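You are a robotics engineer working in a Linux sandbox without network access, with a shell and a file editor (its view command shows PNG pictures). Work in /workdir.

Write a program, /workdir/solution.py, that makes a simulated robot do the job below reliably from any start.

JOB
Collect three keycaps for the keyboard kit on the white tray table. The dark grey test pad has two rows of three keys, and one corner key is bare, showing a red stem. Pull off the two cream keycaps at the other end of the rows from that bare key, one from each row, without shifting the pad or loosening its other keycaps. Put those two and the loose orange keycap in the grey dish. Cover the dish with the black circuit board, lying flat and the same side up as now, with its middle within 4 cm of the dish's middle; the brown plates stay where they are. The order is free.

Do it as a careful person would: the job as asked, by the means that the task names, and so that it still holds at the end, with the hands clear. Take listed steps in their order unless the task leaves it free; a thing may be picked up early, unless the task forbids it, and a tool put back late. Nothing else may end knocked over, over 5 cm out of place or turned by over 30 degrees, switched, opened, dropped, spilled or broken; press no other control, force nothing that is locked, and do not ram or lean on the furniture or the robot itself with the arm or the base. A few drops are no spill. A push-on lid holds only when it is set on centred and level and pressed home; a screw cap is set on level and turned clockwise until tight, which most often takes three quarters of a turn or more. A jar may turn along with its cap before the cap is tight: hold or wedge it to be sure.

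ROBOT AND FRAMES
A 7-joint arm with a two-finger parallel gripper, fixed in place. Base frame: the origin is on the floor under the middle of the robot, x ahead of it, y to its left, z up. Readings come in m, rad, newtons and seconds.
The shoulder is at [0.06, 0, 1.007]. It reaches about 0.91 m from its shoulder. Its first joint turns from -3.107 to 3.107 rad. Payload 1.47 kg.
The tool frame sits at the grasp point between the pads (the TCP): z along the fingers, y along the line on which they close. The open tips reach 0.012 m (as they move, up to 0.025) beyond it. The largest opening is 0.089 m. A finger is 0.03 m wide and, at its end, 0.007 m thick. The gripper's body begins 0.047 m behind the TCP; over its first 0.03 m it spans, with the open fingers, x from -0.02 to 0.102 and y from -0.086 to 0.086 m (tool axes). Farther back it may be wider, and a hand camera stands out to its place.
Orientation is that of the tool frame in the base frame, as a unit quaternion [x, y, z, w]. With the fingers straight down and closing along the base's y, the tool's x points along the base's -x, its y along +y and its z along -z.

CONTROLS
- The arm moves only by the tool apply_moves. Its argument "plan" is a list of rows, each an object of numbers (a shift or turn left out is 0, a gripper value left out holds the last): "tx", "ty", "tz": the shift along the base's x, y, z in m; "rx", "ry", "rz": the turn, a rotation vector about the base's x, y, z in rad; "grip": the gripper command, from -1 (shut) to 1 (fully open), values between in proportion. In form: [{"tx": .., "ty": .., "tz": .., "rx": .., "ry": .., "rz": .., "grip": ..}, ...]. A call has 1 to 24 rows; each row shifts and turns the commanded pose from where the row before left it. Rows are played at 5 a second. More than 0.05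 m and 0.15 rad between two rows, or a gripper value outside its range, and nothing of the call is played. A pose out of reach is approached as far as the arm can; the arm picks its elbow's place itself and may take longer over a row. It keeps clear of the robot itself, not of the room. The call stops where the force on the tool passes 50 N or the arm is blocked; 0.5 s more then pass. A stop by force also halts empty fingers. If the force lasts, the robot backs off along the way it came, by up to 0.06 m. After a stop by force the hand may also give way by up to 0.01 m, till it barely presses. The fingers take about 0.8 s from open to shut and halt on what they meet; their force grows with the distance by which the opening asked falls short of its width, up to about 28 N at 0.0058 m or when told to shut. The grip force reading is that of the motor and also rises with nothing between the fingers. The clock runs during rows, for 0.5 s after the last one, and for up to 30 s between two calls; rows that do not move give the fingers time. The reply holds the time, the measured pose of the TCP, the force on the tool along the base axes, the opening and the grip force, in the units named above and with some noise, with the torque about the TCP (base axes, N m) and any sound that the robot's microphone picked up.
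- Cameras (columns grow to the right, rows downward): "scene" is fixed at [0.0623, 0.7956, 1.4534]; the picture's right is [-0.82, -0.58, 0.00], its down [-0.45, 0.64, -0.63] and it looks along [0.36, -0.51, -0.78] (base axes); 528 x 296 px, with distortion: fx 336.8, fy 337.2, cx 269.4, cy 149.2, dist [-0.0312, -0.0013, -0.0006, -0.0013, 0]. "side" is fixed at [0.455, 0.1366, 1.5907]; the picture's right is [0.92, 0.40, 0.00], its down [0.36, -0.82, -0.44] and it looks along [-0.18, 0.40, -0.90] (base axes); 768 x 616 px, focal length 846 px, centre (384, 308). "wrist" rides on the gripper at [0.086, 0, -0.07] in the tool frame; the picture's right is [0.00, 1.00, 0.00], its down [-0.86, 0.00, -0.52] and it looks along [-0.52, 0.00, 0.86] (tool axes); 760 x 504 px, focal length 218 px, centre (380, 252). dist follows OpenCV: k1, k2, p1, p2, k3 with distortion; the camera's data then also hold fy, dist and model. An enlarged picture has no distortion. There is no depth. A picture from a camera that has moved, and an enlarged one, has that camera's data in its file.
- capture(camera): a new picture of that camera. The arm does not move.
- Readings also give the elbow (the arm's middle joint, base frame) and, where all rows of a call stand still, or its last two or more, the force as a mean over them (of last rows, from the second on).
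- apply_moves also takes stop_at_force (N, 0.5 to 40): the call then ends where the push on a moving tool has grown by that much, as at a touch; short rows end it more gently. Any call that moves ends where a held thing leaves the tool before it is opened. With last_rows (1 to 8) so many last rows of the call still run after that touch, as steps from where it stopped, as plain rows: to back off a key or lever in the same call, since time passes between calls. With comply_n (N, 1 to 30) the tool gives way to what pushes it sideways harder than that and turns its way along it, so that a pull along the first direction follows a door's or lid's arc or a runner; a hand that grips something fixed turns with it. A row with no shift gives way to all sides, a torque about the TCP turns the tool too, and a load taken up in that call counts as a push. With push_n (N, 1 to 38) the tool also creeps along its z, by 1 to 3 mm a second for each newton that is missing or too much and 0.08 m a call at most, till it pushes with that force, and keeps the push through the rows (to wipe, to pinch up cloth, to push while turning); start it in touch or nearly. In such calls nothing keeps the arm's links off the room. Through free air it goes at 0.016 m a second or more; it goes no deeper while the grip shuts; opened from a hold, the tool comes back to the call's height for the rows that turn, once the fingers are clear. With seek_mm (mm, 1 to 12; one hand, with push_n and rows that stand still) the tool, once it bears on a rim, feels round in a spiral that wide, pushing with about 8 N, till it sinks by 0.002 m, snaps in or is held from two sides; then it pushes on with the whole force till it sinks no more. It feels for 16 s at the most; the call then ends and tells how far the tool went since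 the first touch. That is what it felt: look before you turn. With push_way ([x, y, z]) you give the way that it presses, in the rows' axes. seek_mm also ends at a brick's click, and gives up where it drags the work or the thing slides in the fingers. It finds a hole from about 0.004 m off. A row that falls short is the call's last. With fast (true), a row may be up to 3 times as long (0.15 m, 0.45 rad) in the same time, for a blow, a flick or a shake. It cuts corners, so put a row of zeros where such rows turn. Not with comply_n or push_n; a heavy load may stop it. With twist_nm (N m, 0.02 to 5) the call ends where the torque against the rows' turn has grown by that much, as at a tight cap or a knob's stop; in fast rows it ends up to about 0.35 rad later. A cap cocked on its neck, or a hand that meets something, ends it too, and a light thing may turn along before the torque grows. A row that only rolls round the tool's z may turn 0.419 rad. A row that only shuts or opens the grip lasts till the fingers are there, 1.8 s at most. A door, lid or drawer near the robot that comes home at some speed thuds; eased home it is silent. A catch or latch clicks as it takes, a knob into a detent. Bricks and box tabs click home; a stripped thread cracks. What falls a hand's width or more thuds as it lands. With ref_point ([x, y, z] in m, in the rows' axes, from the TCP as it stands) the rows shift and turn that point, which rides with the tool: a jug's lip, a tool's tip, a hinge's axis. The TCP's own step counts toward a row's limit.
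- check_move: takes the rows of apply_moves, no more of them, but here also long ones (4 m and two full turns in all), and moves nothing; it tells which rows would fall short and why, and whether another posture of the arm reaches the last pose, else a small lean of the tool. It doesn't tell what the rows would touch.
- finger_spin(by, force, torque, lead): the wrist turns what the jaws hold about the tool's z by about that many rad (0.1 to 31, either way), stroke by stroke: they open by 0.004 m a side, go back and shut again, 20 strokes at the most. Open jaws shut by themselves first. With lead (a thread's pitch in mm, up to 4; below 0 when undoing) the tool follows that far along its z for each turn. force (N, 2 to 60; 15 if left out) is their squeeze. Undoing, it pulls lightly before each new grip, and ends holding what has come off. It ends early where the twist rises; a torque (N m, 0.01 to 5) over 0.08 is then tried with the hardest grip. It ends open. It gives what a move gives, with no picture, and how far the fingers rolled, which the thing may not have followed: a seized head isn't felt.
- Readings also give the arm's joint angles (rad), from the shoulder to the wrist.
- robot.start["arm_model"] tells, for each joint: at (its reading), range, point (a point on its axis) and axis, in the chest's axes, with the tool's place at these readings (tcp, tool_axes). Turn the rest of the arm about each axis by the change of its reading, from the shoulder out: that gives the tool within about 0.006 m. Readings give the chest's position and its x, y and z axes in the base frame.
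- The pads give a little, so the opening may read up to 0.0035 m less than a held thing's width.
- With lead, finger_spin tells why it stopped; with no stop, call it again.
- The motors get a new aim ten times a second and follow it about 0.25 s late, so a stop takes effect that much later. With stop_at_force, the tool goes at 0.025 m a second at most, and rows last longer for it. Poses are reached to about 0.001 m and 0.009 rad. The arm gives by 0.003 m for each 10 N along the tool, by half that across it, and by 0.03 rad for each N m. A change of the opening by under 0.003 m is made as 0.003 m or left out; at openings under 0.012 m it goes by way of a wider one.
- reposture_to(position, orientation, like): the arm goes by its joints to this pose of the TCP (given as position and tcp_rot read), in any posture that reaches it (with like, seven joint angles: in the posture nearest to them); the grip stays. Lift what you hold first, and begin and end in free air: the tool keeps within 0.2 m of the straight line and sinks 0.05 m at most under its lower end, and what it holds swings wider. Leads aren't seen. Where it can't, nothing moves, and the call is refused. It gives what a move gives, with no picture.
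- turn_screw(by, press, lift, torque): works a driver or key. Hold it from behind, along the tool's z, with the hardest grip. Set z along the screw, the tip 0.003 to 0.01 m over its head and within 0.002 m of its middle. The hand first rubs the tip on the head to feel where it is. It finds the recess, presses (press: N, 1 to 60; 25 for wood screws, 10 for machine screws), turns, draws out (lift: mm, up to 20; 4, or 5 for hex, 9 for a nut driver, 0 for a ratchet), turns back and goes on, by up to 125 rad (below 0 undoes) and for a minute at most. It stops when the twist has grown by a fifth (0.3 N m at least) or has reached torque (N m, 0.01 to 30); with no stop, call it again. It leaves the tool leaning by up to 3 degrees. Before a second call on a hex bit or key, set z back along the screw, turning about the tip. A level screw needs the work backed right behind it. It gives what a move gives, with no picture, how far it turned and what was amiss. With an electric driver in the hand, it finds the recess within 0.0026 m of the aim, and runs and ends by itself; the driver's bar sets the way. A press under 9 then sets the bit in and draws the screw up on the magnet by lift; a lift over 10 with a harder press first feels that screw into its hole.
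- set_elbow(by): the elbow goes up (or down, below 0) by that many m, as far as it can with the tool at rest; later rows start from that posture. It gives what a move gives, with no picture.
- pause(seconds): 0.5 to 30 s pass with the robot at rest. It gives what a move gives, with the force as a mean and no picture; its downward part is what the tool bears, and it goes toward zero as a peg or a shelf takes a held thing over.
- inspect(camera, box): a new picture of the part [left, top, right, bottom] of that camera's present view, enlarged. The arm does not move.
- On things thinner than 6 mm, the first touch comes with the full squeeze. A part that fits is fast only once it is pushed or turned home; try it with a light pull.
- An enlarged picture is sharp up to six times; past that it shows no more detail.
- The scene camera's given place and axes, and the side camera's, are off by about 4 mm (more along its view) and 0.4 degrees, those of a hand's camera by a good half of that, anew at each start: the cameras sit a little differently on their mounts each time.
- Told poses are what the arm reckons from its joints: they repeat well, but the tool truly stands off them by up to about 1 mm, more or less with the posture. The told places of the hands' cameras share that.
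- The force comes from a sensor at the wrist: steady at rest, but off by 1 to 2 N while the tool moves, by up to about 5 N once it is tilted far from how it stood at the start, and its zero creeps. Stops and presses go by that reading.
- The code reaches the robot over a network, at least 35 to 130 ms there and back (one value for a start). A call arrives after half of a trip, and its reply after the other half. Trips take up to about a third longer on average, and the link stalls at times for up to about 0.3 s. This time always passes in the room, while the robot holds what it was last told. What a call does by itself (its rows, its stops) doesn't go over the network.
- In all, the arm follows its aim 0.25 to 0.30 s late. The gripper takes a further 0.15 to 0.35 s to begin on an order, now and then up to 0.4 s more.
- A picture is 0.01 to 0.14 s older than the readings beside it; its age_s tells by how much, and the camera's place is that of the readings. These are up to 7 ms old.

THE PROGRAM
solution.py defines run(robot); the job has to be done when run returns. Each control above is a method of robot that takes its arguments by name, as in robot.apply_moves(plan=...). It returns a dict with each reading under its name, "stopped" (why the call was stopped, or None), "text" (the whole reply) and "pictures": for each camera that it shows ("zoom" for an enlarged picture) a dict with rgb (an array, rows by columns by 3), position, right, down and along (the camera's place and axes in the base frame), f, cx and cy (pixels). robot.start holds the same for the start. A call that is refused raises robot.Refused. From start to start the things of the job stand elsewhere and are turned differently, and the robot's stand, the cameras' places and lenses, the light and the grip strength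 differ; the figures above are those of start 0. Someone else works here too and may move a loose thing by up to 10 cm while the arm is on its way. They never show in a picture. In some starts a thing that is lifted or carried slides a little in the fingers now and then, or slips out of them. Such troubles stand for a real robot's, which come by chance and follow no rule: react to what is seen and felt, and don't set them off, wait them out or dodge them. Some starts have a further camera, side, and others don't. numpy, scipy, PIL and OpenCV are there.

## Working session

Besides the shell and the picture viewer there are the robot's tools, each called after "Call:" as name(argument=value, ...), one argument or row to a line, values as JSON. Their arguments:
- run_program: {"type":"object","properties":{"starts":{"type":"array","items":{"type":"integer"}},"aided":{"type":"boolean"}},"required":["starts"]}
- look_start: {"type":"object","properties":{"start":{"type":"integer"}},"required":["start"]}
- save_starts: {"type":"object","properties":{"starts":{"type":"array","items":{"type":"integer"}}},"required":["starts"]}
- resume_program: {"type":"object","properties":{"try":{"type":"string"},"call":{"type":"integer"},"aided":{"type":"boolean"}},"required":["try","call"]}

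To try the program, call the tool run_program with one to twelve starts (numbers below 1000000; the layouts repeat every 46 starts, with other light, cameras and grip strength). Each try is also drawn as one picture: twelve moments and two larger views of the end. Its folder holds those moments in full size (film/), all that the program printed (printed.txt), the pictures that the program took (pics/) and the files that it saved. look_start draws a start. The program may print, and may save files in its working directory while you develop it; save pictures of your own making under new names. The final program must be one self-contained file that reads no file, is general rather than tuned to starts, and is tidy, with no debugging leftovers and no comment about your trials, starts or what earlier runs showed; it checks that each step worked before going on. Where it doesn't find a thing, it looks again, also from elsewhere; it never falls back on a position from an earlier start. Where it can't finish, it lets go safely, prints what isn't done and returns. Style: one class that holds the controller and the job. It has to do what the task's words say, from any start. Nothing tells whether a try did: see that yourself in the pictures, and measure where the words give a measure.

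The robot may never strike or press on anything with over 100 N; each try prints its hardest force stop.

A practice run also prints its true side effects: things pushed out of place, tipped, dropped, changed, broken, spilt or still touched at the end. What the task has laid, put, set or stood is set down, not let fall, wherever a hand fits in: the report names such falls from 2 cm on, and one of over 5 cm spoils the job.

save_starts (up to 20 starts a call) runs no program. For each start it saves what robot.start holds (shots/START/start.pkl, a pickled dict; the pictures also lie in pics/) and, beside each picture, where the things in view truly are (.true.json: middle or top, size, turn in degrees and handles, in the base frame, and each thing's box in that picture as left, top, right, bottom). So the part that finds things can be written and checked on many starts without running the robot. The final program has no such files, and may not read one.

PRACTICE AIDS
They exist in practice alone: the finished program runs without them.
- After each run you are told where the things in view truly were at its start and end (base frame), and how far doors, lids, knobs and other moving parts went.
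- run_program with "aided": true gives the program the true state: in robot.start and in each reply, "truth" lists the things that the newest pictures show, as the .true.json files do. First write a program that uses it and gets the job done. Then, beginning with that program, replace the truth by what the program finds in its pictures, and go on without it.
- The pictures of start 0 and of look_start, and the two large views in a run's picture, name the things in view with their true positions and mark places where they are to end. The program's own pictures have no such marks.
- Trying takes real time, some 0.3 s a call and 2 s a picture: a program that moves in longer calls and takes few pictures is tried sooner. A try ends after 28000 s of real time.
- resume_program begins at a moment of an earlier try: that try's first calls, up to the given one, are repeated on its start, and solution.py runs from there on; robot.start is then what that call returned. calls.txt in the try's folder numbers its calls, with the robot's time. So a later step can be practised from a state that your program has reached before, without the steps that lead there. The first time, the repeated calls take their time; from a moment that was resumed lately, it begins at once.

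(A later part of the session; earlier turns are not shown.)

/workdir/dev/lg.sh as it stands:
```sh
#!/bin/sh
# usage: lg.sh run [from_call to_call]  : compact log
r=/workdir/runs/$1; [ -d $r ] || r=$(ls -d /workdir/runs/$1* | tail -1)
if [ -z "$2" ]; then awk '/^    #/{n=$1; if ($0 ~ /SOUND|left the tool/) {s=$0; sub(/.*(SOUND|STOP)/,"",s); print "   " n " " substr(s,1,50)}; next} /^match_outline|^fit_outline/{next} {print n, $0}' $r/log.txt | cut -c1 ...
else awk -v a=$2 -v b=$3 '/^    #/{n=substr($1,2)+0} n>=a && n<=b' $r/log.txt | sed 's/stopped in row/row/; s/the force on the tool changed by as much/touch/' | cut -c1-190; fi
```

Call:
run_program(
  starts=[224,225,226,227,228,229,230,231,232,233,234,235],
)

```text
start 224: the program ran to its end; ended at 316 s after 208 calls; force stops 0; side effects: none; picture: runs/089_start224/film.png
truly, at the start (base frame, m): keycap four middle [0.501, 0.465, 0.765], turned 0.0 degrees; test dish top [0.405, 0.55, 0.744], turned -90.0 degrees; keycap one middle [0.501, 0.484, 0.765], turned 0.0 degrees; orange keycap middle [0.339, 0.442, 0.744], turned 16.0 degrees; black circuit board middle [0.287, 0.568, 0.747], turned -90.0 degrees; grey test dish middle [0.405, 0.55, 0.749], turned -90.0 degrees; six-key test pad middle [0.52, 0.5, 0.751], turned 0.0 degrees; keycap five middle [0.52, 0.465, 0.765], turned 0.0 degrees; striped scarf middle [0.706, 0.221, 0.776]; keycap two middle [0.52, 0.484, 0.765], turned 0.0 degrees; keycap three middle [0.539, 0.484, 0.765], turned 0.0 degrees
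truly, at the end (base frame, m): keycap four middle [0.428, 0.568, 0.748], turned 0.0 degrees; test dish top [0.405, 0.55, 0.744], turned -90.0 degrees; keycap one middle [0.41, 0.53, 0.748], turned 0.0 degrees; orange keycap middle [0.381, 0.568, 0.748], turned 90.0 degrees; black circuit board middle [0.414, 0.557, 0.759], turned -90.0 degrees; grey test dish middle [0.405, 0.55, 0.749], turned -90.0 degrees; six-key test pad middle [0.519, 0.501, 0.751], turned 0.0 degrees; test key one middle [0.5, 0.485, 0.762], slid to -0.0 (shut 0.0, open 0.004); keycap two middle [0.519, 0.485, 0.765], turned 0.0 degrees; six-key test pad cord middle [0.529, 0.586, 0.767]; test key four middle [0.5, 0.466, 0.762], slid to -0.0 (shut 0.0, open 0.004); keycap five middle [0.519, 0.466, 0.765], turned 0.0 degrees; keycap three middle [0.538, 0.485, 0.765], turned 0.0 degrees; six-key test pad plug middle [0.52, 0.65, 0.761], turned -1.0 degrees; brown stepped plate middle [0.29, 0.567, 0.744], turned -91.0 degrees; brown stepped plate middle [0.29, 0.567, 0.741], turned -91.0 degrees
truly, parts that move: test key six slides from 0 (shut) to 4 (open) mm: -0 at the start, -0 to -0 on the way, -0 at the end; test key four slides from 0 (shut) to 4 (open) mm: -0 at the start, -0 to 0.2 on the way, -0 at the end; test key one slides from 0 (shut) to 4 (open) mm: -0 at the start, -0 to -0 on the way, -0 at the end
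Done.

start 225: the program ran to its end; ended at 275 s after 179 calls; force stops 0; side effects: none; picture: runs/089_start225/film.png
truly, at the start (base frame, m): keycap four middle [0.513, 0.47, 0.765], turned 101.0 degrees; test dish top [0.353, 0.5, 0.744], turned -90.0 degrees; keycap one middle [0.495, 0.466, 0.765], turned 101.0 degrees; orange keycap middle [0.304, 0.372, 0.744], turned 21.0 degrees; black circuit board middle [0.237, 0.518, 0.747], turned -90.0 degrees; grey test dish middle [0.353, 0.5, 0.749], turned -90.0 degrees; six-key test pad middle [0.475, 0.482, 0.751], turned 101.0 degrees; brown stepped plate middle [0.236, 0.516, 0.744], turned -90.0 degrees; brown stepped plate middle [0.236, 0.516, 0.741], turned -90.0 degrees; kitchen scale middle [-0.03, 0.38, 0.749], turned -90.0 degrees; six-key test pad cord middle [0.431, 0.523, 0.758]; audio jack middle [0.193, 0.657, 0.743], turned -97.0 degrees; narrow red and cream diode strip middle [0.234, 0.655, 0.742], turned -177.0 degrees; keycap two middle [0.491, 0.485, 0.765], turned 101.0 degrees; keycap three middle [0.488, 0.504, 0.765], turned 101.0 degrees; wide clear parts bag middle [0.236, 0.683, 0.743]
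truly, at the end (base frame, m): keycap four middle [0.362, 0.528, 0.748], turned 90.0 degrees; test dish top [0.353, 0.5, 0.744], turned -90.0 degrees; keycap one middle [0.36, 0.484, 0.748], turned 91.0 degrees; orange keycap middle [0.339, 0.509, 0.748], turned 90.0 degrees; black circuit board middle [0.364, 0.499, 0.759], turned -92.0 degrees; grey test dish middle [0.353, 0.5, 0.749], turned -90.0 degrees; six-key test pad middle [0.476, 0.482, 0.751], turned 99.0 degrees; six-key test pad cord middle [0.431, 0.524, 0.759]; keycap two middle [0.492, 0.485, 0.765], turned 99.0 degrees; keycap three middle [0.489, 0.504, 0.765], turned 99.0 degrees; test key one middle [0.495, 0.466, 0.762], slid to -0.0 (shut 0.0, open 0.004); keycap five middle [0.511, 0.488, 0.765], turned 99.0 degrees; test key six middle [0.508, 0.507, 0.762], slid to -0.0 (shut 0.0, open 0.004); test key four middle [0.514, 0.469, 0.762], slid to -0.0 (shut 0.0, open 0.004); six-key test pad plug middle [0.47, 0.6, 0.761], turned 0.0 degrees; brown stepped plate middle [0.24, 0.518, 0.744], turned -90.0 degrees
truly, parts that move: test key six slides from 0 (shut) to 4 (open) mm: -0 at the start, -0 to -0 on the way, -0 at the end; test key one slides from 0 (shut) to 4 (open) mm: -0 at the start, -0 to 0.5 on the way, -0 at the end; test key four slides from 0 (shut) to 4 (open) mm: -0 at the start, -0 to -0 on the way, -0 at the end
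Done.

start 226: the program ran to its end; ended at 325 s after 213 calls; force stops 0; side effects: none; picture: runs/089_start226/film.png
truly, at the start (base frame, m): keycap four middle [0.551, 0.415, 0.765], turned 0.0 degrees; test dish top [0.455, 0.5, 0.744], turned -90.0 degrees; keycap one middle [0.551, 0.434, 0.765], turned 0.0 degrees; orange keycap middle [0.441, 0.371, 0.745], turned -54.0 degrees; black circuit board middle [0.337, 0.518, 0.747], turned -90.0 degrees; grey test dish middle [0.455, 0.5, 0.749], turned -90.0 degrees; six-key test pad middle [0.57, 0.45, 0.751], turned 0.0 degrees; kitchen scale middle [0.07, 0.38, 0.749], turned -90.0 degrees; brown stepped plate middle [0.336, 0.516, 0.744], turned -90.0 degrees; brown stepped plate middle [0.336, 0.516, 0.741], turned -90.0 degrees; kitchen scale tare button middle [-0.016, 0.325, 0.759], slid to -0.0 (shut 0.0, open 0.002); keycap five middle [0.57, 0.415, 0.765], turned 0.0 degrees; keycap two middle [0.57, 0.434, 0.765], turned 0.0 degrees; test key six middle [0.589, 0.415, 0.762], slid to -0.0 (shut 0.0, open 0.004); keycap three middle [0.589, 0.434, 0.765], turned 0.0 degrees
truly, at the end (base frame, m): keycap four middle [0.477, 0.516, 0.748], turned 0.0 degrees; test dish top [0.456, 0.5, 0.744], turned -90.0 degrees; keycap one middle [0.457, 0.478, 0.748], turned 0.0 degrees; orange keycap middle [0.45, 0.518, 0.748], turned 0.0 degrees; black circuit board middle [0.467, 0.503, 0.759], turned -91.0 degrees; grey test dish middle [0.456, 0.5, 0.749], turned -90.0 degrees; six-key test pad middle [0.569, 0.449, 0.751], turned -1.0 degrees; six-key test pad cord middle [0.579, 0.535, 0.766]; six-key test pad plug middle [0.57, 0.599, 0.761], turned -1.0 degrees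; test key one middle [0.549, 0.434, 0.762], slid to -0.0 (shut 0.0, open 0.004); keycap two middle [0.568, 0.433, 0.765], turned -1.0 degrees; test key four middle [0.549, 0.415, 0.762], slid to -0.0 (shut 0.0, open 0.004); keycap three middle [0.587, 0.433, 0.765], turned -1.0 degrees; keycap five middle [0.568, 0.414, 0.765], turned -1.0 degrees; test key six middle [0.587, 0.414, 0.762], slid to -0.0 (shut 0.0, open 0.004); brown stepped plate middle [0.339, 0.517, 0.744], turned -90.0 degrees
truly, parts that move: kitchen scale tare button slides from 0 (shut) to 2 (open) mm: -0 at the start, -0 to -0 on the way, -0 at the end; test key six slides from 0 (shut) to 4 (open) mm: -0 at the start, -0 to -0 on the way, -0 at the end; test key four slides from 0 (shut) to 4 (open) mm: -0 at the start, -0 to 0.8 on the way, -0 at the end; test key one slides from 0 (shut) to 4 (open) mm: -0 at the start, -0 to -0 on the way, -0 at the end
Done.

start 227: the program ran to its end; ended at 253 s after 171 calls; force stops 0; side effects: none; picture: runs/089_start227/film.png
truly, at the start (base frame, m): keycap four middle [0.501, 0.415, 0.765], turned 0.0 degrees; test dish top [0.409, 0.554, 0.744], turned 91.0 degrees; keycap one middle [0.501, 0.434, 0.765], turned 0.0 degrees; orange keycap middle [0.374, 0.377, 0.744], turned 158.0 degrees; black circuit board middle [0.287, 0.518, 0.747], turned -90.0 degrees; grey test dish middle [0.409, 0.554, 0.749], turned 91.0 degrees; six-key test pad middle [0.52, 0.45, 0.751], turned 0.0 degrees; striped scarf middle [0.706, 0.171, 0.776]
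truly, at the end (base frame, m): keycap four middle [0.432, 0.572, 0.748], turned 0.0 degrees; test dish top [0.409, 0.555, 0.744], turned 91.0 degrees; keycap one middle [0.416, 0.534, 0.748], turned 0.0 degrees; orange keycap middle [0.386, 0.576, 0.748], turned 90.0 degrees; black circuit board middle [0.416, 0.555, 0.759], turned -93.0 degrees; grey test dish middle [0.409, 0.555, 0.749], turned 91.0 degrees; six-key test pad middle [0.52, 0.455, 0.751], turned -1.0 degrees; six-key test pad plug middle [0.52, 0.601, 0.761], turned 0.0 degrees; six-key test pad cord middle [0.53, 0.538, 0.768]; test key one middle [0.501, 0.439, 0.762], slid to -0.0 (shut 0.0, open 0.004); keycap two middle [0.52, 0.439, 0.765], turned -1.0 degrees; keycap three middle [0.539, 0.438, 0.765], turned -1.0 degrees; test key four middle [0.5, 0.42, 0.762], slid to -0.0 (shut 0.0, open 0.004); keycap five middle [0.519, 0.42, 0.765], turned -1.0 degrees; wide pink and cream diode strip middle [0.419, 0.699, 0.742], turned -124.0 degrees; test key six middle [0.538, 0.419, 0.762], slid to -0.0 (shut 0.0, open 0.004)
truly, parts that move: test key six slides from 0 (shut) to 4 (open) mm: -0 at the start, -0 to -0 on the way, -0 at the end; test key four slides from 0 (shut) to 4 (open) mm: -0 at the start, -0 to 0.3 on the way, -0 at the end; test key one slides from 0 (shut) to 4 (open) mm: -0 at the start, -0 to -0 on the way, -0 at the end
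Done.

start 228: the program ran to its end; ended at 257 s after 174 calls; force stops 0; side effects: none; picture: runs/089_start228/film.png
truly, at the start (base frame, m): keycap four middle [0.501, 0.415, 0.765], turned 0.0 degrees; test dish top [0.405, 0.5, 0.744], turned -90.0 degrees; keycap one middle [0.501, 0.434, 0.765], turned 0.0 degrees; orange keycap middle [0.354, 0.414, 0.744], turned -96.0 degrees; black circuit board middle [0.287, 0.518, 0.747], turned -90.0 degrees; grey test dish middle [0.405, 0.5, 0.749], turned -90.0 degrees; six-key test pad middle [0.52, 0.45, 0.751], turned 0.0 degrees; striped scarf middle [0.706, 0.171, 0.776]; keycap five middle [0.52, 0.415, 0.765], turned 0.0 degrees; keycap two middle [0.52, 0.434, 0.765], turned 0.0 degrees; keycap three middle [0.539, 0.434, 0.765], turned 0.0 degrees
truly, at the end (base frame, m): keycap four middle [0.429, 0.518, 0.748], turned 0.0 degrees; test dish top [0.405, 0.5, 0.744], turned -90.0 degrees; keycap one middle [0.417, 0.48, 0.748], turned 0.0 degrees; orange keycap middle [0.394, 0.523, 0.748], turned -90.0 degrees; black circuit board middle [0.411, 0.504, 0.759], turned -92.0 degrees; grey test dish middle [0.405, 0.5, 0.749], turned -90.0 degrees; six-key test pad middle [0.519, 0.451, 0.751], turned -1.0 degrees; six-key test pad cord middle [0.53, 0.536, 0.767]; six-key test pad plug middle [0.52, 0.6, 0.761], turned 0.0 degrees; test key one middle [0.5, 0.436, 0.762], slid to -0.0 (shut 0.0, open 0.004); keycap two middle [0.519, 0.435, 0.765], turned -1.0 degrees; test key four middle [0.5, 0.417, 0.762], slid to -0.0 (shut 0.0, open 0.004); keycap three middle [0.538, 0.435, 0.765], turned -1.0 degrees; keycap five middle [0.519, 0.416, 0.765], turned -1.0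 degrees; test key six middle [0.538, 0.416, 0.762], slid to -0.0 (shut 0.0, open 0.004); brown stepped plate middle [0.288, 0.517, 0.744], turned -90.0 degrees
truly, parts that move: test key six slides from 0 (shut) to 4 (open) mm: -0 at the start, -0 to -0 on the way, -0 at the end; test key four slides from 0 (shut) to 4 (open) mm: -0 at the start, -0 to 0.3 on the way, -0 at the end; test key one slides from 0 (shut) to 4 (open) mm: -0 at the start, -0 to -0 on the way, -0 at the end
Done.

start 229: the program ran to its end; ended at 311 s after 196 calls; force stops 0; side effects: none; picture: runs/089_start229/film.png
truly, at the start (base frame, m): keycap four middle [0.562, 0.391, 0.765], turned 1.0 degrees; test dish top [0.455, 0.5, 0.744], turned -90.0 degrees; keycap one middle [0.561, 0.41, 0.765], turned 1.0 degrees; orange keycap middle [0.48, 0.367, 0.744], turned -89.0 degrees; black circuit board middle [0.337, 0.518, 0.747], turned -90.0 degrees; grey test dish middle [0.455, 0.5, 0.749], turned -90.0 degrees; six-key test pad middle [0.58, 0.427, 0.751], turned 1.0 degrees; striped scarf middle [0.756, 0.171, 0.776]
truly, at the end (base frame, m): keycap four middle [0.477, 0.519, 0.748], turned 0.0 degrees; test dish top [0.455, 0.5, 0.744], turned -90.0 degrees; keycap one middle [0.475, 0.479, 0.748], turned 0.0 degrees; orange keycap middle [0.441, 0.507, 0.748], turned 0.0 degrees; black circuit board middle [0.46, 0.504, 0.759], turned -92.0 degrees; grey test dish middle [0.455, 0.5, 0.749], turned -90.0 degrees; six-key test pad middle [0.579, 0.429, 0.751], turned 1.0 degrees; six-key test pad cord middle [0.561, 0.518, 0.758]; test key one middle [0.56, 0.412, 0.762], slid to -0.0 (shut 0.0, open 0.004); keycap two middle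 [0.579, 0.413, 0.765], turned 1.0 degrees; test key four middle [0.561, 0.393, 0.762], slid to -0.0 (shut 0.0, open 0.004); keycap five middle [0.58, 0.393, 0.765], turned 1.0 degrees; keycap three middle [0.598, 0.413, 0.765], turned 1.0 degrees; six-key test pad plug middle [0.57, 0.6, 0.761], turned 0.0 degrees; test key six middle [0.599, 0.394, 0.762], slid to -0.0 (shut 0.0, open 0.004); brown stepped plate middle [0.339, 0.517, 0.744], turned -90.0 degrees
truly, parts that move: test key six slides from 0 (shut) to 4 (open) mm: -0 at the start, -0 to -0 on the way, -0 at the end; test key four slides from 0 (shut) to 4 (open) mm: -0 at the start, -0 to -0 on the way, -0 at the end; test key one slides from 0 (shut) to 4 (open) mm: -0 at the start, -0 to -0 on the way, -0 at the end
Done.

start 230: the program ran to its end; ended at 400 s after 261 calls; force stops 0; side effects: none; picture: runs/089_start230/film.png
truly, at the start (base frame, m): keycap four middle [0.466, 0.493, 0.767], turned -78.0 degrees; test dish top [0.397, 0.504, 0.744], turned -93.0 degrees; keycap one middle [0.484, 0.497, 0.769], turned -78.0 degrees; orange keycap middle [0.349, 0.373, 0.744], turned 158.0 degrees; black circuit board middle [0.287, 0.518, 0.747], turned -90.0 degrees; grey test dish middle [0.397, 0.504, 0.749], turned -93.0 degrees; six-key test pad middle [0.505, 0.482, 0.757], turned -78.0 degrees; striped scarf middle [0.706, 0.171, 0.776]; test key six middle [0.474, 0.456, 0.763], slid to -0.0 (shut 0.0, open 0.004); keycap three middle [0.492, 0.459, 0.769], turned -78.0 degrees
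truly, at the end (base frame, m): keycap four middle [0.397, 0.475, 0.748], turned -94.0 degrees; test dish top [0.392, 0.506, 0.744], turned -93.0 degrees; keycap one middle [0.401, 0.505, 0.748], turned -93.0 degrees; orange keycap middle [0.374, 0.536, 0.748], turned 177.0 degrees; black circuit board middle [0.399, 0.507, 0.759], turned -97.0 degrees; grey test dish middle [0.392, 0.506, 0.749], turned -93.0 degrees; six-key test pad middle [0.51, 0.482, 0.756], turned -79.0 degrees; test key four middle [0.472, 0.493, 0.763], slid to -0.0 (shut 0.0, open 0.004); keycap five middle [0.475, 0.475, 0.767], turned -79.0 degrees; test key one middle [0.49, 0.497, 0.765], slid to -0.0 (shut 0.0, open 0.004); keycap two middle [0.493, 0.478, 0.769], turned -79.0 degrees; keycap three middle [0.497, 0.46, 0.769], turned -79.0 degrees; test key six middle [0.479, 0.456, 0.763], slid to -0.0 (shut 0.0, open 0.004); six-key test pad cord middle [0.55, 0.535, 0.752]; six-key test pad plug middle [0.594, 0.576, 0.765], turned -145.0 degrees; brown stepped plate middle [0.292, 0.518, 0.744], turned -91.0 degrees
truly, parts that move: test key six slides from 0 (shut) to 4 (open) mm: -0 at the start, -0 to -0 on the way, -0 at the end; test key four slides from 0 (shut) to 4 (open) mm: -0 at the start, -0 to -0 on the way, -0 at the end; test key one slides from 0 (shut) to 4 (open) mm: -0 at the start, -0 to -0 on the way, -0 at the end
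Done.

start 231: the program ran to its end; ended at 262 s after 171 calls; force stops 0; side effects: none; picture: runs/089_start231/film.png
truly, at the start (base frame, m): keycap four middle [0.451, 0.465, 0.765], turned 0.0 degrees; test dish top [0.361, 0.627, 0.744], turned -91.0 degrees; keycap one middle [0.451, 0.484, 0.765], turned 0.0 degrees; orange keycap middle [0.338, 0.468, 0.744], turned 92.0 degrees; black circuit board middle [0.236, 0.568, 0.747], turned -90.0 degrees; grey test dish middle [0.361, 0.627, 0.749], turned -91.0 degrees; six-key test pad middle [0.47, 0.5, 0.751], turned 0.0 degrees; keycap five middle [0.47, 0.465, 0.765], turned 0.0 degrees; test key six middle [0.489, 0.465, 0.762], slid to -0.0 (shut 0.0, open 0.004); keycap two middle [0.47, 0.484, 0.765], turned 0.0 degrees; keycap three middle [0.489, 0.484, 0.765], turned 0.0 degrees; striped scarf middle [0.656, 0.221, 0.776]; six-key test pad cord middle [0.48, 0.585, 0.766]; flat pin box middle [0.606, 0.468, 0.703], turned -110.0 degrees; white eraser middle [0.6, 0.531, 0.706], turned -90.0 degrees; black shawl middle [0.688, 0.265, 0.671]
truly, at the end (base frame, m): keycap four middle [0.354, 0.609, 0.748], turned -3.0 degrees; test dish top [0.361, 0.627, 0.744], turned -91.0 degrees; keycap one middle [0.366, 0.648, 0.748], turned -3.0 degrees; orange keycap middle [0.382, 0.605, 0.748], turned 90.0 degrees; black circuit board middle [0.368, 0.628, 0.759], turned -94.0 degrees; grey test dish middle [0.361, 0.627, 0.749], turned -91.0 degrees; six-key test pad middle [0.469, 0.502, 0.751], turned -1.0 degrees; six-key test pad plug middle [0.47, 0.65, 0.761], turned 0.0 degrees; six-key test pad cord middle [0.48, 0.586, 0.767]; test key one middle [0.45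, 0.486, 0.762], slid to -0.0 (shut 0.0, open 0.004); keycap two middle [0.469, 0.486, 0.765], turned -1.0 degrees; test key four middle [0.449, 0.467, 0.762], slid to -0.0 (shut 0.0, open 0.004); keycap three middle [0.488, 0.485, 0.765], turned -1.0 degrees; keycap five middle [0.468, 0.467, 0.765], turned -1.0 degrees; brown stepped plate middle [0.24, 0.568, 0.744], turned -90.0 degrees; test key six middle [0.487, 0.466, 0.762], slid to -0.0 (shut 0.0, open 0.004)
truly, parts that move: test key six slides from 0 (shut) to 4 (open) mm: -0 at the start, -0 to -0 on the way, -0 at the end; test key four slides from 0 (shut) to 4 (open) mm: -0 at the start, -0 to -0 on the way, -0 at the end; test key one slides from 0 (shut) to 4 (open) mm: -0 at the start, -0 to -0 on the way, -0 at the end
Done.

start 232: the program ran to its end; ended at 270 s after 176 calls; force stops 0; side effects: none; picture: runs/089_start232/film.png
truly, at the start (base frame, m): keycap four middle [0.501, 0.415, 0.765], turned 0.0 degrees; test dish top [0.405, 0.5, 0.744], turned -90.0 degrees; keycap one middle [0.501, 0.434, 0.765], turned 0.0 degrees; orange keycap middle [0.409, 0.385, 0.744], turned -156.0 degrees; black circuit board middle [0.287, 0.518, 0.747], turned -90.0 degrees; grey test dish middle [0.405, 0.5, 0.749], turned -90.0 degrees; six-key test pad middle [0.52, 0.45, 0.751], turned 0.0 degrees; brown stepped plate middle [0.286, 0.516, 0.744], turned -90.0 degrees; brown stepped plate middle [0.286, 0.516, 0.741], turned -90.0 degrees; audio jack middle [0.243, 0.657, 0.743], turned -97.0 degrees; reset switch middle [0.235, 0.665, 0.743], turned -114.0 degrees; narrow red and cream diode strip middle [0.284, 0.655, 0.742], turned -177.0 degrees;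 short light strip middle [0.232, 0.682, 0.741], turned -89.0 degrees; 12-way socket strip middle [0.235, 0.687, 0.742], turned -89.0 degrees; kitchen scale middle [0.02, 0.38, 0.749], turned -90.0 degrees; audio jack middle [0.242, 0.694, 0.743], turned -83.0 degrees
truly, at the end (base frame, m): keycap four middle [0.427, 0.519, 0.748], turned 0.0 degrees; test dish top [0.405, 0.5, 0.744], turned -90.0 degrees; keycap one middle [0.413, 0.481, 0.748], turned 0.0 degrees; orange keycap middle [0.393, 0.522, 0.748], turned -90.0 degrees; black circuit board middle [0.411, 0.505, 0.759], turned -92.0 degrees; grey test dish middle [0.405, 0.5, 0.749], turned -90.0 degrees; six-key test pad middle [0.519, 0.451, 0.751], turned -1.0 degrees; six-key test pad cord middle [0.53, 0.535, 0.766]; six-key test pad plug middle [0.52, 0.599, 0.761], turned 0.0 degrees; test key one middle [0.499, 0.435, 0.762], slid to -0.0 (shut 0.0, open 0.004); keycap two middle [0.519, 0.435, 0.765], turned -1.0 degrees; test key four middle [0.499, 0.416, 0.762], slid to -0.0 (shut 0.0, open 0.004); keycap three middle [0.538, 0.434, 0.765], turned -1.0 degrees; keycap five middle [0.518, 0.416, 0.765], turned -1.0 degrees; test key six middle [0.537, 0.415, 0.762], slid to -0.0 (shut 0.0, open 0.004); brown stepped plate middle [0.29, 0.518, 0.744], turned -91.0 degrees
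truly, parts that move: test key six slides from 0 (shut) to 4 (open) mm: -0 at the start, -0 to -0 on the way, -0 at the end; test key four slides from 0 (shut) to 4 (open) mm: -0 at the start, -0 to 0.4 on the way, -0 at the end; test key one slides from 0 (shut) to 4 (open) mm: -0 at the start, -0 to -0 on the way, -0 at the end
Done.

start 233: the program ran to its end; ended at 293 s after 192 calls; force stops 0; side effects: none; picture: runs/089_start233/film.png
truly, at the start (base frame, m): keycap four middle [0.551, 0.465, 0.765], turned 0.0 degrees; test dish top [0.455, 0.55, 0.744], turned -90.0 degrees; keycap one middle [0.551, 0.484, 0.765], turned 0.0 degrees; orange keycap middle [0.493, 0.442, 0.744], turned 58.0 degrees; black circuit board middle [0.337, 0.568, 0.747], turned -90.0 degrees; grey test dish middle [0.455, 0.55, 0.749], turned -90.0 degrees; six-key test pad middle [0.57, 0.5, 0.751], turned 0.0 degrees; keycap five middle [0.57, 0.465, 0.765], turned 0.0 degrees; test key six middle [0.589, 0.465, 0.762], slid to -0.0 (shut 0.0, open 0.004); keycap two middle [0.57, 0.484, 0.765], turned 0.0 degrees; keycap three middle [0.589, 0.484, 0.765], turned 0.0 degrees; striped scarf middle [0.756, 0.221, 0.776]; six-key test pad cord middle [0.58, 0.585, 0.766]; brown stepped plate middle [0.336, 0.566, 0.744], turned -90.0 degrees; brown stepped plate middle [0.336, 0.566, 0.741], turned -90.0 degrees; flat pin box middle [0.706, 0.468, 0.703], turned -110.0 degrees
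truly, at the end (base frame, m): keycap four middle [0.476, 0.568, 0.748], turned 0.0 degrees; test dish top [0.455, 0.55, 0.744], turned -90.0 degrees; keycap one middle [0.464, 0.529, 0.748], turned 0.0 degrees; orange keycap middle [0.438, 0.567, 0.748], turned 0.0 degrees; black circuit board middle [0.459, 0.548, 0.759], turned -91.0 degrees; grey test dish middle [0.455, 0.55, 0.749], turned -90.0 degrees; six-key test pad middle [0.569, 0.502, 0.751], turned -1.0 degrees; brown stepped plate middle [0.339, 0.568, 0.744], turned -90.0 degrees; brown stepped plate middle [0.339, 0.568, 0.741], turned -90.0 degrees; test key one middle [0.55, 0.486, 0.762], slid to -0.0 (shut 0.0, open 0.004); six-key test pad cord middle [0.58, 0.586, 0.767]; test key four middle [0.55, 0.467, 0.762], slid to -0.0 (shut 0.0, open 0.004); six-key test pad plug middle [0.57, 0.65, 0.761], turned 0.0 degrees; keycap two middle [0.569, 0.486, 0.765], turned -1.0 degrees; keycap five middle [0.569, 0.467, 0.765], turned -1.0 degrees; narrow red and cream diode strip middle [0.334, 0.705, 0.742], turned -177.0 degrees
truly, parts that move: test key six slides from 0 (shut) to 4 (open) mm: -0 at the start, -0 to -0 on the way, -0 at the end; test key four slides from 0 (shut) to 4 (open) mm: -0 at the start, -0 to 0.5 on the way, -0 at the end; test key one slides from 0 (shut) to 4 (open) mm: -0 at the start, -0 to -0 on the way, -0 at the end
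Done.

start 234: the program ran to its end; ended at 255 s after 172 calls; force stops 0; side effects: none; picture: runs/089_start234/film.png
truly, at the start (base frame, m): keycap four middle [0.551, 0.415, 0.765], turned 0.0 degrees; test dish top [0.455, 0.5, 0.744], turned -90.0 degrees; keycap one middle [0.551, 0.434, 0.765], turned 0.0 degrees; orange keycap middle [0.473, 0.375, 0.744], turned -29.0 degrees; black circuit board middle [0.337, 0.518, 0.747], turned -90.0 degrees; grey test dish middle [0.455, 0.5, 0.749], turned -90.0 degrees; six-key test pad middle [0.57, 0.45, 0.751], turned 0.0 degrees; kitchen scale middle [0.07, 0.38, 0.749], turned -90.0 degrees; brown stepped plate middle [0.336, 0.516, 0.744], turned -90.0 degrees; brown stepped plate middle [0.336, 0.516, 0.741], turned -90.0 degrees; black probe middle [0.057, 0.576, 0.745], turned 0.0 degrees; red probe middle [0.057, 0.621, 0.745], turned -1.0 degrees; kitchen scale tare button middle [-0.016, 0.325, 0.759], slid to -0.0 (shut 0.0, open 0.002); audio jack middle [0.293, 0.657, 0.743], turned -97.0 degrees; reset switch middle [0.285, 0.665, 0.743], turned -114.0 degrees; short light strip middle [0.282, 0.682, 0.741], turned -89.0 degrees
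truly, at the end (base frame, m): keycap four middle [0.477, 0.518, 0.748], turned 0.0 degrees; test dish top [0.455, 0.5, 0.744], turned -90.0 degrees; keycap one middle [0.463, 0.481, 0.748], turned 0.0 degrees; orange keycap middle [0.428, 0.519, 0.748], turned -90.0 degrees; black circuit board middle [0.46, 0.5, 0.759], turned -92.0 degrees; grey test dish middle [0.455, 0.5, 0.749], turned -90.0 degrees; six-key test pad middle [0.569, 0.453, 0.751], turned -2.0 degrees; six-key test pad cord middle [0.58, 0.537, 0.767]; test key one middle [0.55, 0.438, 0.762], slid to -0.0 (shut 0.0, open 0.004); six-key test pad plug middle [0.57, 0.6, 0.761], turned 0.0 degrees; keycap two middle [0.569, 0.437, 0.765], turned -2.0 degrees; test key four middle [0.549, 0.419, 0.762], slid to -0.0 (shut 0.0, open 0.004); keycap three middle [0.588, 0.437, 0.765], turned -2.0 degrees; keycap five middle [0.568, 0.418, 0.765], turned -2.0 degrees; test key six middle [0.587, 0.418, 0.762], slid to -0.0 (shut 0.0, open 0.004); brown stepped plate middle [0.341, 0.517, 0.744], turned -90.0 degrees
truly, parts that move: kitchen scale tare button slides from 0 (shut) to 2 (open) mm: -0 at the start, -0 to -0 on the way, -0 at the end; test key six slides from 0 (shut) to 4 (open) mm: -0 at the start, -0 to -0 on the way, -0 at the end; test key four slides from 0 (shut) to 4 (open) mm: -0 at the start, -0 to 0.4 on the way, -0 at the end; test key one slides from 0 (shut) to 4 (open) mm: -0 at the start, -0 to -0 on the way, -0 at the end
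Done.

start 235: the program ran to its end; ended at 295 s after 194 calls; force stops 0; side effects: none; picture: runs/089_start235/film.png
truly, at the start (base frame, m): keycap four middle [0.451, 0.415, 0.765], turned 0.0 degrees; test dish top [0.355, 0.5, 0.744], turned -90.0 degrees; keycap one middle [0.451, 0.434, 0.765], turned 0.0 degrees; orange keycap middle [0.372, 0.37, 0.744], turned 70.0 degrees; black circuit board middle [0.237, 0.518, 0.747], turned -90.0 degrees; grey test dish middle [0.355, 0.5, 0.749], turned -90.0 degrees; six-key test pad middle [0.47, 0.45, 0.751], turned 0.0 degrees; brown stepped plate middle [0.236, 0.516, 0.744], turned -90.0 degrees; brown stepped plate middle [0.236, 0.516, 0.741], turned -90.0 degrees; keycap five middle [0.47, 0.415, 0.765], turned 0.0 degrees; keycap two middle [0.47, 0.434, 0.765], turned 0.0 degrees; test key six middle [0.489, 0.415, 0.762], slid to -0.0 (shut 0.0, open 0.004); keycap three middle [0.489, 0.434, 0.765], turned 0.0 degrees; kitchen scale middle [-0.03, 0.38, 0.749], turned -90.0 degrees; six-key test pad cord middle [0.48, 0.535, 0.766]; narrow red and cream diode strip middle [0.234, 0.655, 0.742], turned -177.0 degrees
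truly, at the end (base frame, m): keycap four middle [0.374, 0.48, 0.748], turned 0.0 degrees; test dish top [0.355, 0.5, 0.744], turned -90.0 degrees; keycap one middle [0.379, 0.521, 0.748], turned 0.0 degrees; orange keycap middle [0.33, 0.51, 0.748], turned 1.0 degrees; black circuit board middle [0.362, 0.505, 0.759], turned -92.0 degrees; grey test dish middle [0.355, 0.5, 0.749], turned -90.0 degrees; six-key test pad middle [0.469, 0.449, 0.751], turned 0.0 degrees; six-key test pad cord middle [0.48, 0.535, 0.766]; six-key test pad plug middle [0.47, 0.599, 0.761], turned 0.0 degrees; test key one middle [0.45, 0.433, 0.762], slid to -0.0 (shut 0.0, open 0.004); keycap two middle [0.469, 0.433, 0.765], turned 0.0 degrees; keycap three middle [0.488, 0.433, 0.765], turned 0.0 degrees; test key four middle [0.45, 0.414, 0.762], slid to -0.0 (shut 0.0, open 0.004); keycap five middle [0.469, 0.414, 0.765], turned 0.0 degrees; test key six middle [0.488, 0.414, 0.762], slid to -0.0 (shut 0.0, open 0.004); brown stepped plate middle [0.24, 0.518, 0.744], turned -90.0 degrees
truly, parts that move: test key six slides from 0 (shut) to 4 (open) mm: -0 at the start, -0 to -0 on the way, -0 at the end; test key one slides from 0 (shut) to 4 (open) mm: -0 at the start, -0 to -0 on the way, -0 at the end; test key four slides from 0 (shut) to 4 (open) mm: -0 at the start, -0 to -0 on the way, -0 at the end
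Done.
```

```bash
cd /workdir; grep -n "# ------" dev/sol.py; a=$(grep -n "def track_pad" dev/sol.py | cut -d: -f1); sed -n "$((a-2)),1002p" dev/sol.py
```

```text
70:    # ------------------------------------------------------------------ geometry
130:    # -------------------------------------------------------------------- motion
298:    # ------------------------------------------------------------------ pictures
414:    # ------------------------------------------------------------------ outlines
502:    # ------------------------------------------------------ tray, board and dish
699:    # ------------------------------------------------------------------- the pad
982:    # ---------------------------------------------------------------- loose caps
1315:    # ----------------------------------------------------------------- the board
1521:    # ------------------------------------------------------------------- the job
        return abs(joint - turn) > np.pi

    def track_pad(self, view, least):
        """Follow a small shift or turn of the pad in a close view. Returns whether it is still there."""
        pixels, keys = self.find_legends(view, self.pad_is_whole)
        if len(keys) < least:
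            return False
        seen = self.onto_plane(view, pixels, self.pad)
        angle = np.angle(np.vdot(*((points - points.mean(0)) @ [1, 1j] for points in (keys, seen))))
        turn = self.yawed(angle if len(keys) >= 3 and abs(angle) > 0.025 else 0.0)
        shifts = seen - keys @ turn[:2, :2].T
        shift = np.median(shifts, axis=0)
        if np.linalg.norm(shift) > 0.007 or np.median(np.linalg.norm(shifts - shift, axis=1)) > 0.0008:
            return False
        self.pad = self.pad[0] + self.pad[1] @ self.lifted(shift), self.pad[1] @ turn
        return True

    def find_pad(self):
        """Find and measure the pad. Returns a close view of its keys, or None."""
        known = self.pad
        if known:
            view = self.view_of_pad(0.08, 0.05)
            if self.track_pad(view, 3):
                return view
        for wide in self.surveys():
            self.pad = self.spot_pad(wide, 0.6)
            if self.pad and self.measure_pad():
                view = self.view_of_pad(0.08, 0.05)
                self.stem_area = self.red_area(view, self.pad_point(BARE_KEY, -STEM_DEPTH))
                if self.stem_area > 5e-6:
                    return view
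        self.pad = known
        return None

    def red_area(self, view, place):
        image, _ = self.sample(view, self.grid(place, 0.007, 0.0005, self.pad[1]))
        return (self.redness(image) > 0.35).sum() * 0.0005 ** 2

    def shows_stem(self, view, place):
        return (self.box_distance(place, self.pad, KEYS_HALF) < 0.003
                and self.red_area(view, place) > 0.3 * self.stem_area)

    def read_keys(self, view):
        """Note which end keys are bare and which bear their caps squarely.

        Returns the places of those that are neither, as when a cap has fallen back askew.
        """
        self.capped, self.bare, askew = [], [BARE_KEY], []
        legends = self.find_legends(view, True)[1].tolist()
        for key in END_KEYS:
            if self.shows_stem(view, self.pad_point(key, -STEM_DEPTH)):
                self.bare.append(key)
            elif key.tolist() in legends or not self.losses:
                self.capped.append(key)
            else:
                askew.append(self.pad_point(key))
        return askew

    def pad_point(self, key, height=0.0):
        return self.pad[0] + self.pad[1] @ self.lifted(key, height)

    def lower_to_keys(self, key, offset, axes, opening):
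        """Bring the open fingertips to just short of a place by a key, correcting by the digits.

        Returns that place, or None if the way was not free.
        """
        def short_of(distance):
            return self.pad_point(key) + offset + (distance + self.tip_reach(opening)) * axes[:, 2]

        axes = min((axes, axes @ self.yawed(np.pi)), key=lambda choice: (
            self.wrist_turn(self.pad[0], self.yaw_of(choice))[1] + 5 * (choice[:, 0] @ self.pad[1][:, 0] > 0)))
        depth = -offset @ axes[:, 2]
        self.set_opening(opening)
        if (self.move(short_of(depth + 0.02), self.tool(axes), 0.02, 0.0015)
                and self.track_pad(self.look(self.pad[0], 0.045), 1)
                and self.move(short_of(depth + 0.005), self.tool(axes), 0.008, 0.0007, guarded=True)):
            self.free_force = self.force()
            return self.pad_point(key) + offset
        return None

    def back_off(self):
        self.move(self.position - 0.025 * self.rotation.apply(UP), step=0.008)

    def loosen_caps(self):
        """Spring the end caps from their stems and leave them resting there.

        The pad is lighter than a straight pull. A squeeze across both rows puts no load on it, and
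        the fingers then lever the caps past their catch while their heels hold the case down.
        """
        along, across, normal = self.pad[1].T
        offset = -0.008 * along - KEY_HEIGHT * normal
        if self.make_room(self.pad_point(END_KEYS.mean(0)) + offset + self.finger_prints(0.043) @ self.pad[1].T, 0.003):
            return
        spot = self.lower_to_keys(END_KEYS.mean(0), offset, self.pad[1], 0.043)
        if spot is not None and self.touch_down(spot, normal, 0.003) < 0.003:
            self.pad_is_whole = False
            self.set_opening(0.027)
            heel = self.tips - FINGER_WIDTH / 2 * along
            self.play([self.row(-0.0013 * normal)] * 3)
            self.pivot(heel, -np.radians(3.5) * across, np.zeros(3), 3)
            self.set_opening(0.043)
        self.back_off()

    def leaning_axes(self, key, lean):
        """The pad's axes, tipped away from the other row."""
        return Rotation.from_rotvec(-np.sign(key[1]) * lean * self.pad[1][:, 0]).as_matrix() @ self.pad[1]

    def choose_key(self, failed):
        """The end key that a leaning hand gets at best."""
        def cost(key):
            top, axes = self.pad_point(key), self.leaning_axes(key, LEAN)
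            finger = top + np.array([(x, 0.022 * np.sign(key[1]), 0) for x in (0.008, -0.022)]) @ self.pad[1].T
            return (1000 * max(self.overreach(top + 0.05 * axes[:, 2], -axes[:, 2]), 0)
                    + 300 * max(0.004 - self.box_distance(finger, self.dish, DISH_HALF).min(), 0)
                    + sum(0.8 for old in failed if (old == key).all()) + 0.5 * (key[1] < 0))

        return min(self.capped, key=cost)

    def pinch_cap(self, key, crowded):
        """Pinch a cap that rests on its stem. Returns whether it is held.

        Beside the other cap the hand has to lean, so that one finger gets past the top edge while
        the other, standing on the case, gets below the skirt.
        """
        along, _, normal = self.pad[1].T
        lean, opening = LEAN * crowded, 0.023
        axes = self.leaning_axes(key, lean)
        offset = LOOSE_RISE * normal - 0.008 * along
        if crowded:
            middle = (CAP_WIDTH - CAP_TOP_WIDTH) / 4 * np.cos(lean) + CAP_HEIGHT / 2 * np.sin(lean)
            depth = (KEY_HEIGHT + LOOSE_RISE - (middle + opening / 2 + FINGER_THICKNESS) * np.sin(lean)) / np.cos(lean)
            offset += np.sign(key[1]) * (middle - 0.0004) * axes[:, 1] - depth * axes[:, 2]
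        else:
            offset -= 0.007 * normal
        spot = self.lower_to_keys(key, offset, axes, opening)
        if spot is None:
            return False
        if crowded:
            if not -0.004 < self.touch_down(spot, axes[:, 2]) < 0.003:
                return False
            self.play([self.row(-0.0008 * axes[:, 2])])
        elif self.feel(-normal, (self.tips - spot) @ normal, 0.001):
            return False
        self.set_opening(0.011)
        return 0.0135 < self.opening < 0.0205

    def draw_cap_off(self):
        """Lift the pinched cap along its stem. Returns whether it hangs free of the pad."""
        normal, start = self.pad[1][:, 2], self.position
        for rise in (0.003, 0.003):
            self.play([self.row(rise / 2 * normal)] * 2)
            if not self.holding:
                return False
            if (self.force() - self.free_force) @ normal < -1.8:
                self.move(start, step=0.002, tolerance=0.001)
                self.loose_caps = min(self.loose_caps, 1)
                return False
        return True

    def pull_cap(self, key, crowded):
        """Take a loosened cap. Returns whether it hangs in the upright hand, clear of the keys."""
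        if not (self.pinch_cap(key, crowded) and self.draw_cap_off()):
            if self.holding:
                self.set_opening(0.023)
            self.back_off()
            return False
        self.move(self.position + (self.carry_height() - self.tips[2]) * UP - 0.012 * self.pad[1][:, 0], step=0.005)
        if self.holding:
            self.move(self.lifted(self.tips, self.carry_height() + self.tip_reach(self.opening)),
                      self.tool(self.yawed(self.heading)), step=0.02)
        return self.holding

    def carry_height(self):
        """A height for the fingertips that lets a held cap just clear the keys."""
        if self.pad is None:
            return self.level + PAD_HEIGHT + KEY_HEIGHT + 0.011
        corners = self.pad[0] + self.lifted(self.rounded_box(KEYS_HALF, 0)) @ self.pad[1].T
        return corners[:, 2].max() + 0.011

    # ---------------------------------------------------------------- loose caps

    @staticmethod
    def orangeness(image):
        red, green, blue = np.moveaxis(np.log(image + 8), -1, 0)
        return np.minimum(red - blue, 3.5 * (red - green)) - 2 * np.maximum(red - green - 0.85, 0)

    def pad_case(self):
        return self.pad[0] + self.pad[1] @ (PAD_MIDDLE - KEY_HEIGHT * UP), self.pad[1]

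    def pad_height(self, points, depth):
        """The height over some places of the plane that lies so far under the key tops."""
        middle, axes = self.pad
        return middle[2] - ((points - middle)[..., :2] @ axes[:2, 2] + depth) / axes[2, 2]

    def floor_at(self, points):
        """The height of whatever a small thing at each of some places lies on."""
        from_rim = self.box_distance(points, self.dish, DISH_HALF)
        return np.select([np.abs(from_rim) < 0.004, from_rim < 0,
                          self.box_distance(points, self.pad, KEYS_HALF) < 0,
                          self.box_distance(points, self.pad_case(), PAD_HALF) < 0,
```

```bash
cd /workdir; for r in 088_start220 088_start215 087_start123; do echo == $r; sh dev/lg.sh $r | grep "TRUTH six\|loosen\|pull_cap\|pinch_cap\|draw_cap\|lower_to\|choose" | cut -c1-120; done
```

```text
== 088_start220
       TRUTH six-key test pad ([0.52, 0.45, 0.751], 0.0, 0)
#50 lower_to_keys -> [0.4938, 0.4252, 0.7559]
#56       TRUTH six-key test pad ([0.52, 0.452, 0.751], 0.0, 0)
#57 loosen_caps -> None
#61 choose_key -> [-0.019, -0.0095]
#66 lower_to_keys -> [0.4934, 0.4184, 0.7647]
#70       TRUTH six-key test pad ([0.52, 0.454, 0.751], 0.0, 0)
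#70 pinch_cap -> True
#74 draw_cap_off -> True
#76 pull_cap -> True
#88 choose_key -> [-0.019, 0.0095]
#94 lower_to_keys -> [0.4941, 0.4388, 0.7645]
#96 pinch_cap -> True
#100 draw_cap_off -> True
#101 pull_cap -> True
== 088_start215
       TRUTH six-key test pad ([0.57, 0.45, 0.751], 0.0, 0)
#49 lower_to_keys -> [0.543, 0.4256, 0.7561]
#54       TRUTH six-key test pad ([0.57, 0.451, 0.753], 0.0, 2)
#55       TRUTH six-key test pad ([0.57, 0.451, 0.751], 0.0, 0)
#57 loosen_caps -> None
#61 choose_key -> [-0.019, -0.0095]
#67 lower_to_keys -> [0.5428, 0.4191, 0.765]
#71       TRUTH six-key test pad ([0.57, 0.454, 0.751], -1.0, 0)
#71 pinch_cap -> True
#75 draw_cap_off -> True
#77 pull_cap -> True
#89 choose_key -> [-0.019, 0.0095]
#94 lower_to_keys -> [0.543, 0.4389, 0.7647]
#96 pinch_cap -> True
#100 draw_cap_off -> True
#101 pull_cap -> True
== 087_start123
       TRUTH six-key test pad ([0.57, 0.45, 0.751], 0.0, 0)
#50 lower_to_keys -> [0.5433, 0.4234, 0.7559]
#55       TRUTH six-key test pad ([0.57, 0.449, 0.753], 0.0, 2)
#56       TRUTH six-key test pad ([0.569, 0.449, 0.751], 0.0, 0)
#58 loosen_caps -> None
#62 choose_key -> [-0.019, -0.0095]
#67 lower_to_keys -> [0.5422, 0.414, 0.7647]
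#71 pinch_cap -> True
#75 draw_cap_off -> True
#77 pull_cap -> True
#89 choose_key -> [-0.019, 0.0095]
#95 lower_to_keys -> [0.5424, 0.432, 0.7644]
#97 pinch_cap -> True
#101 draw_cap_off -> True
#102 pull_cap -> True
```

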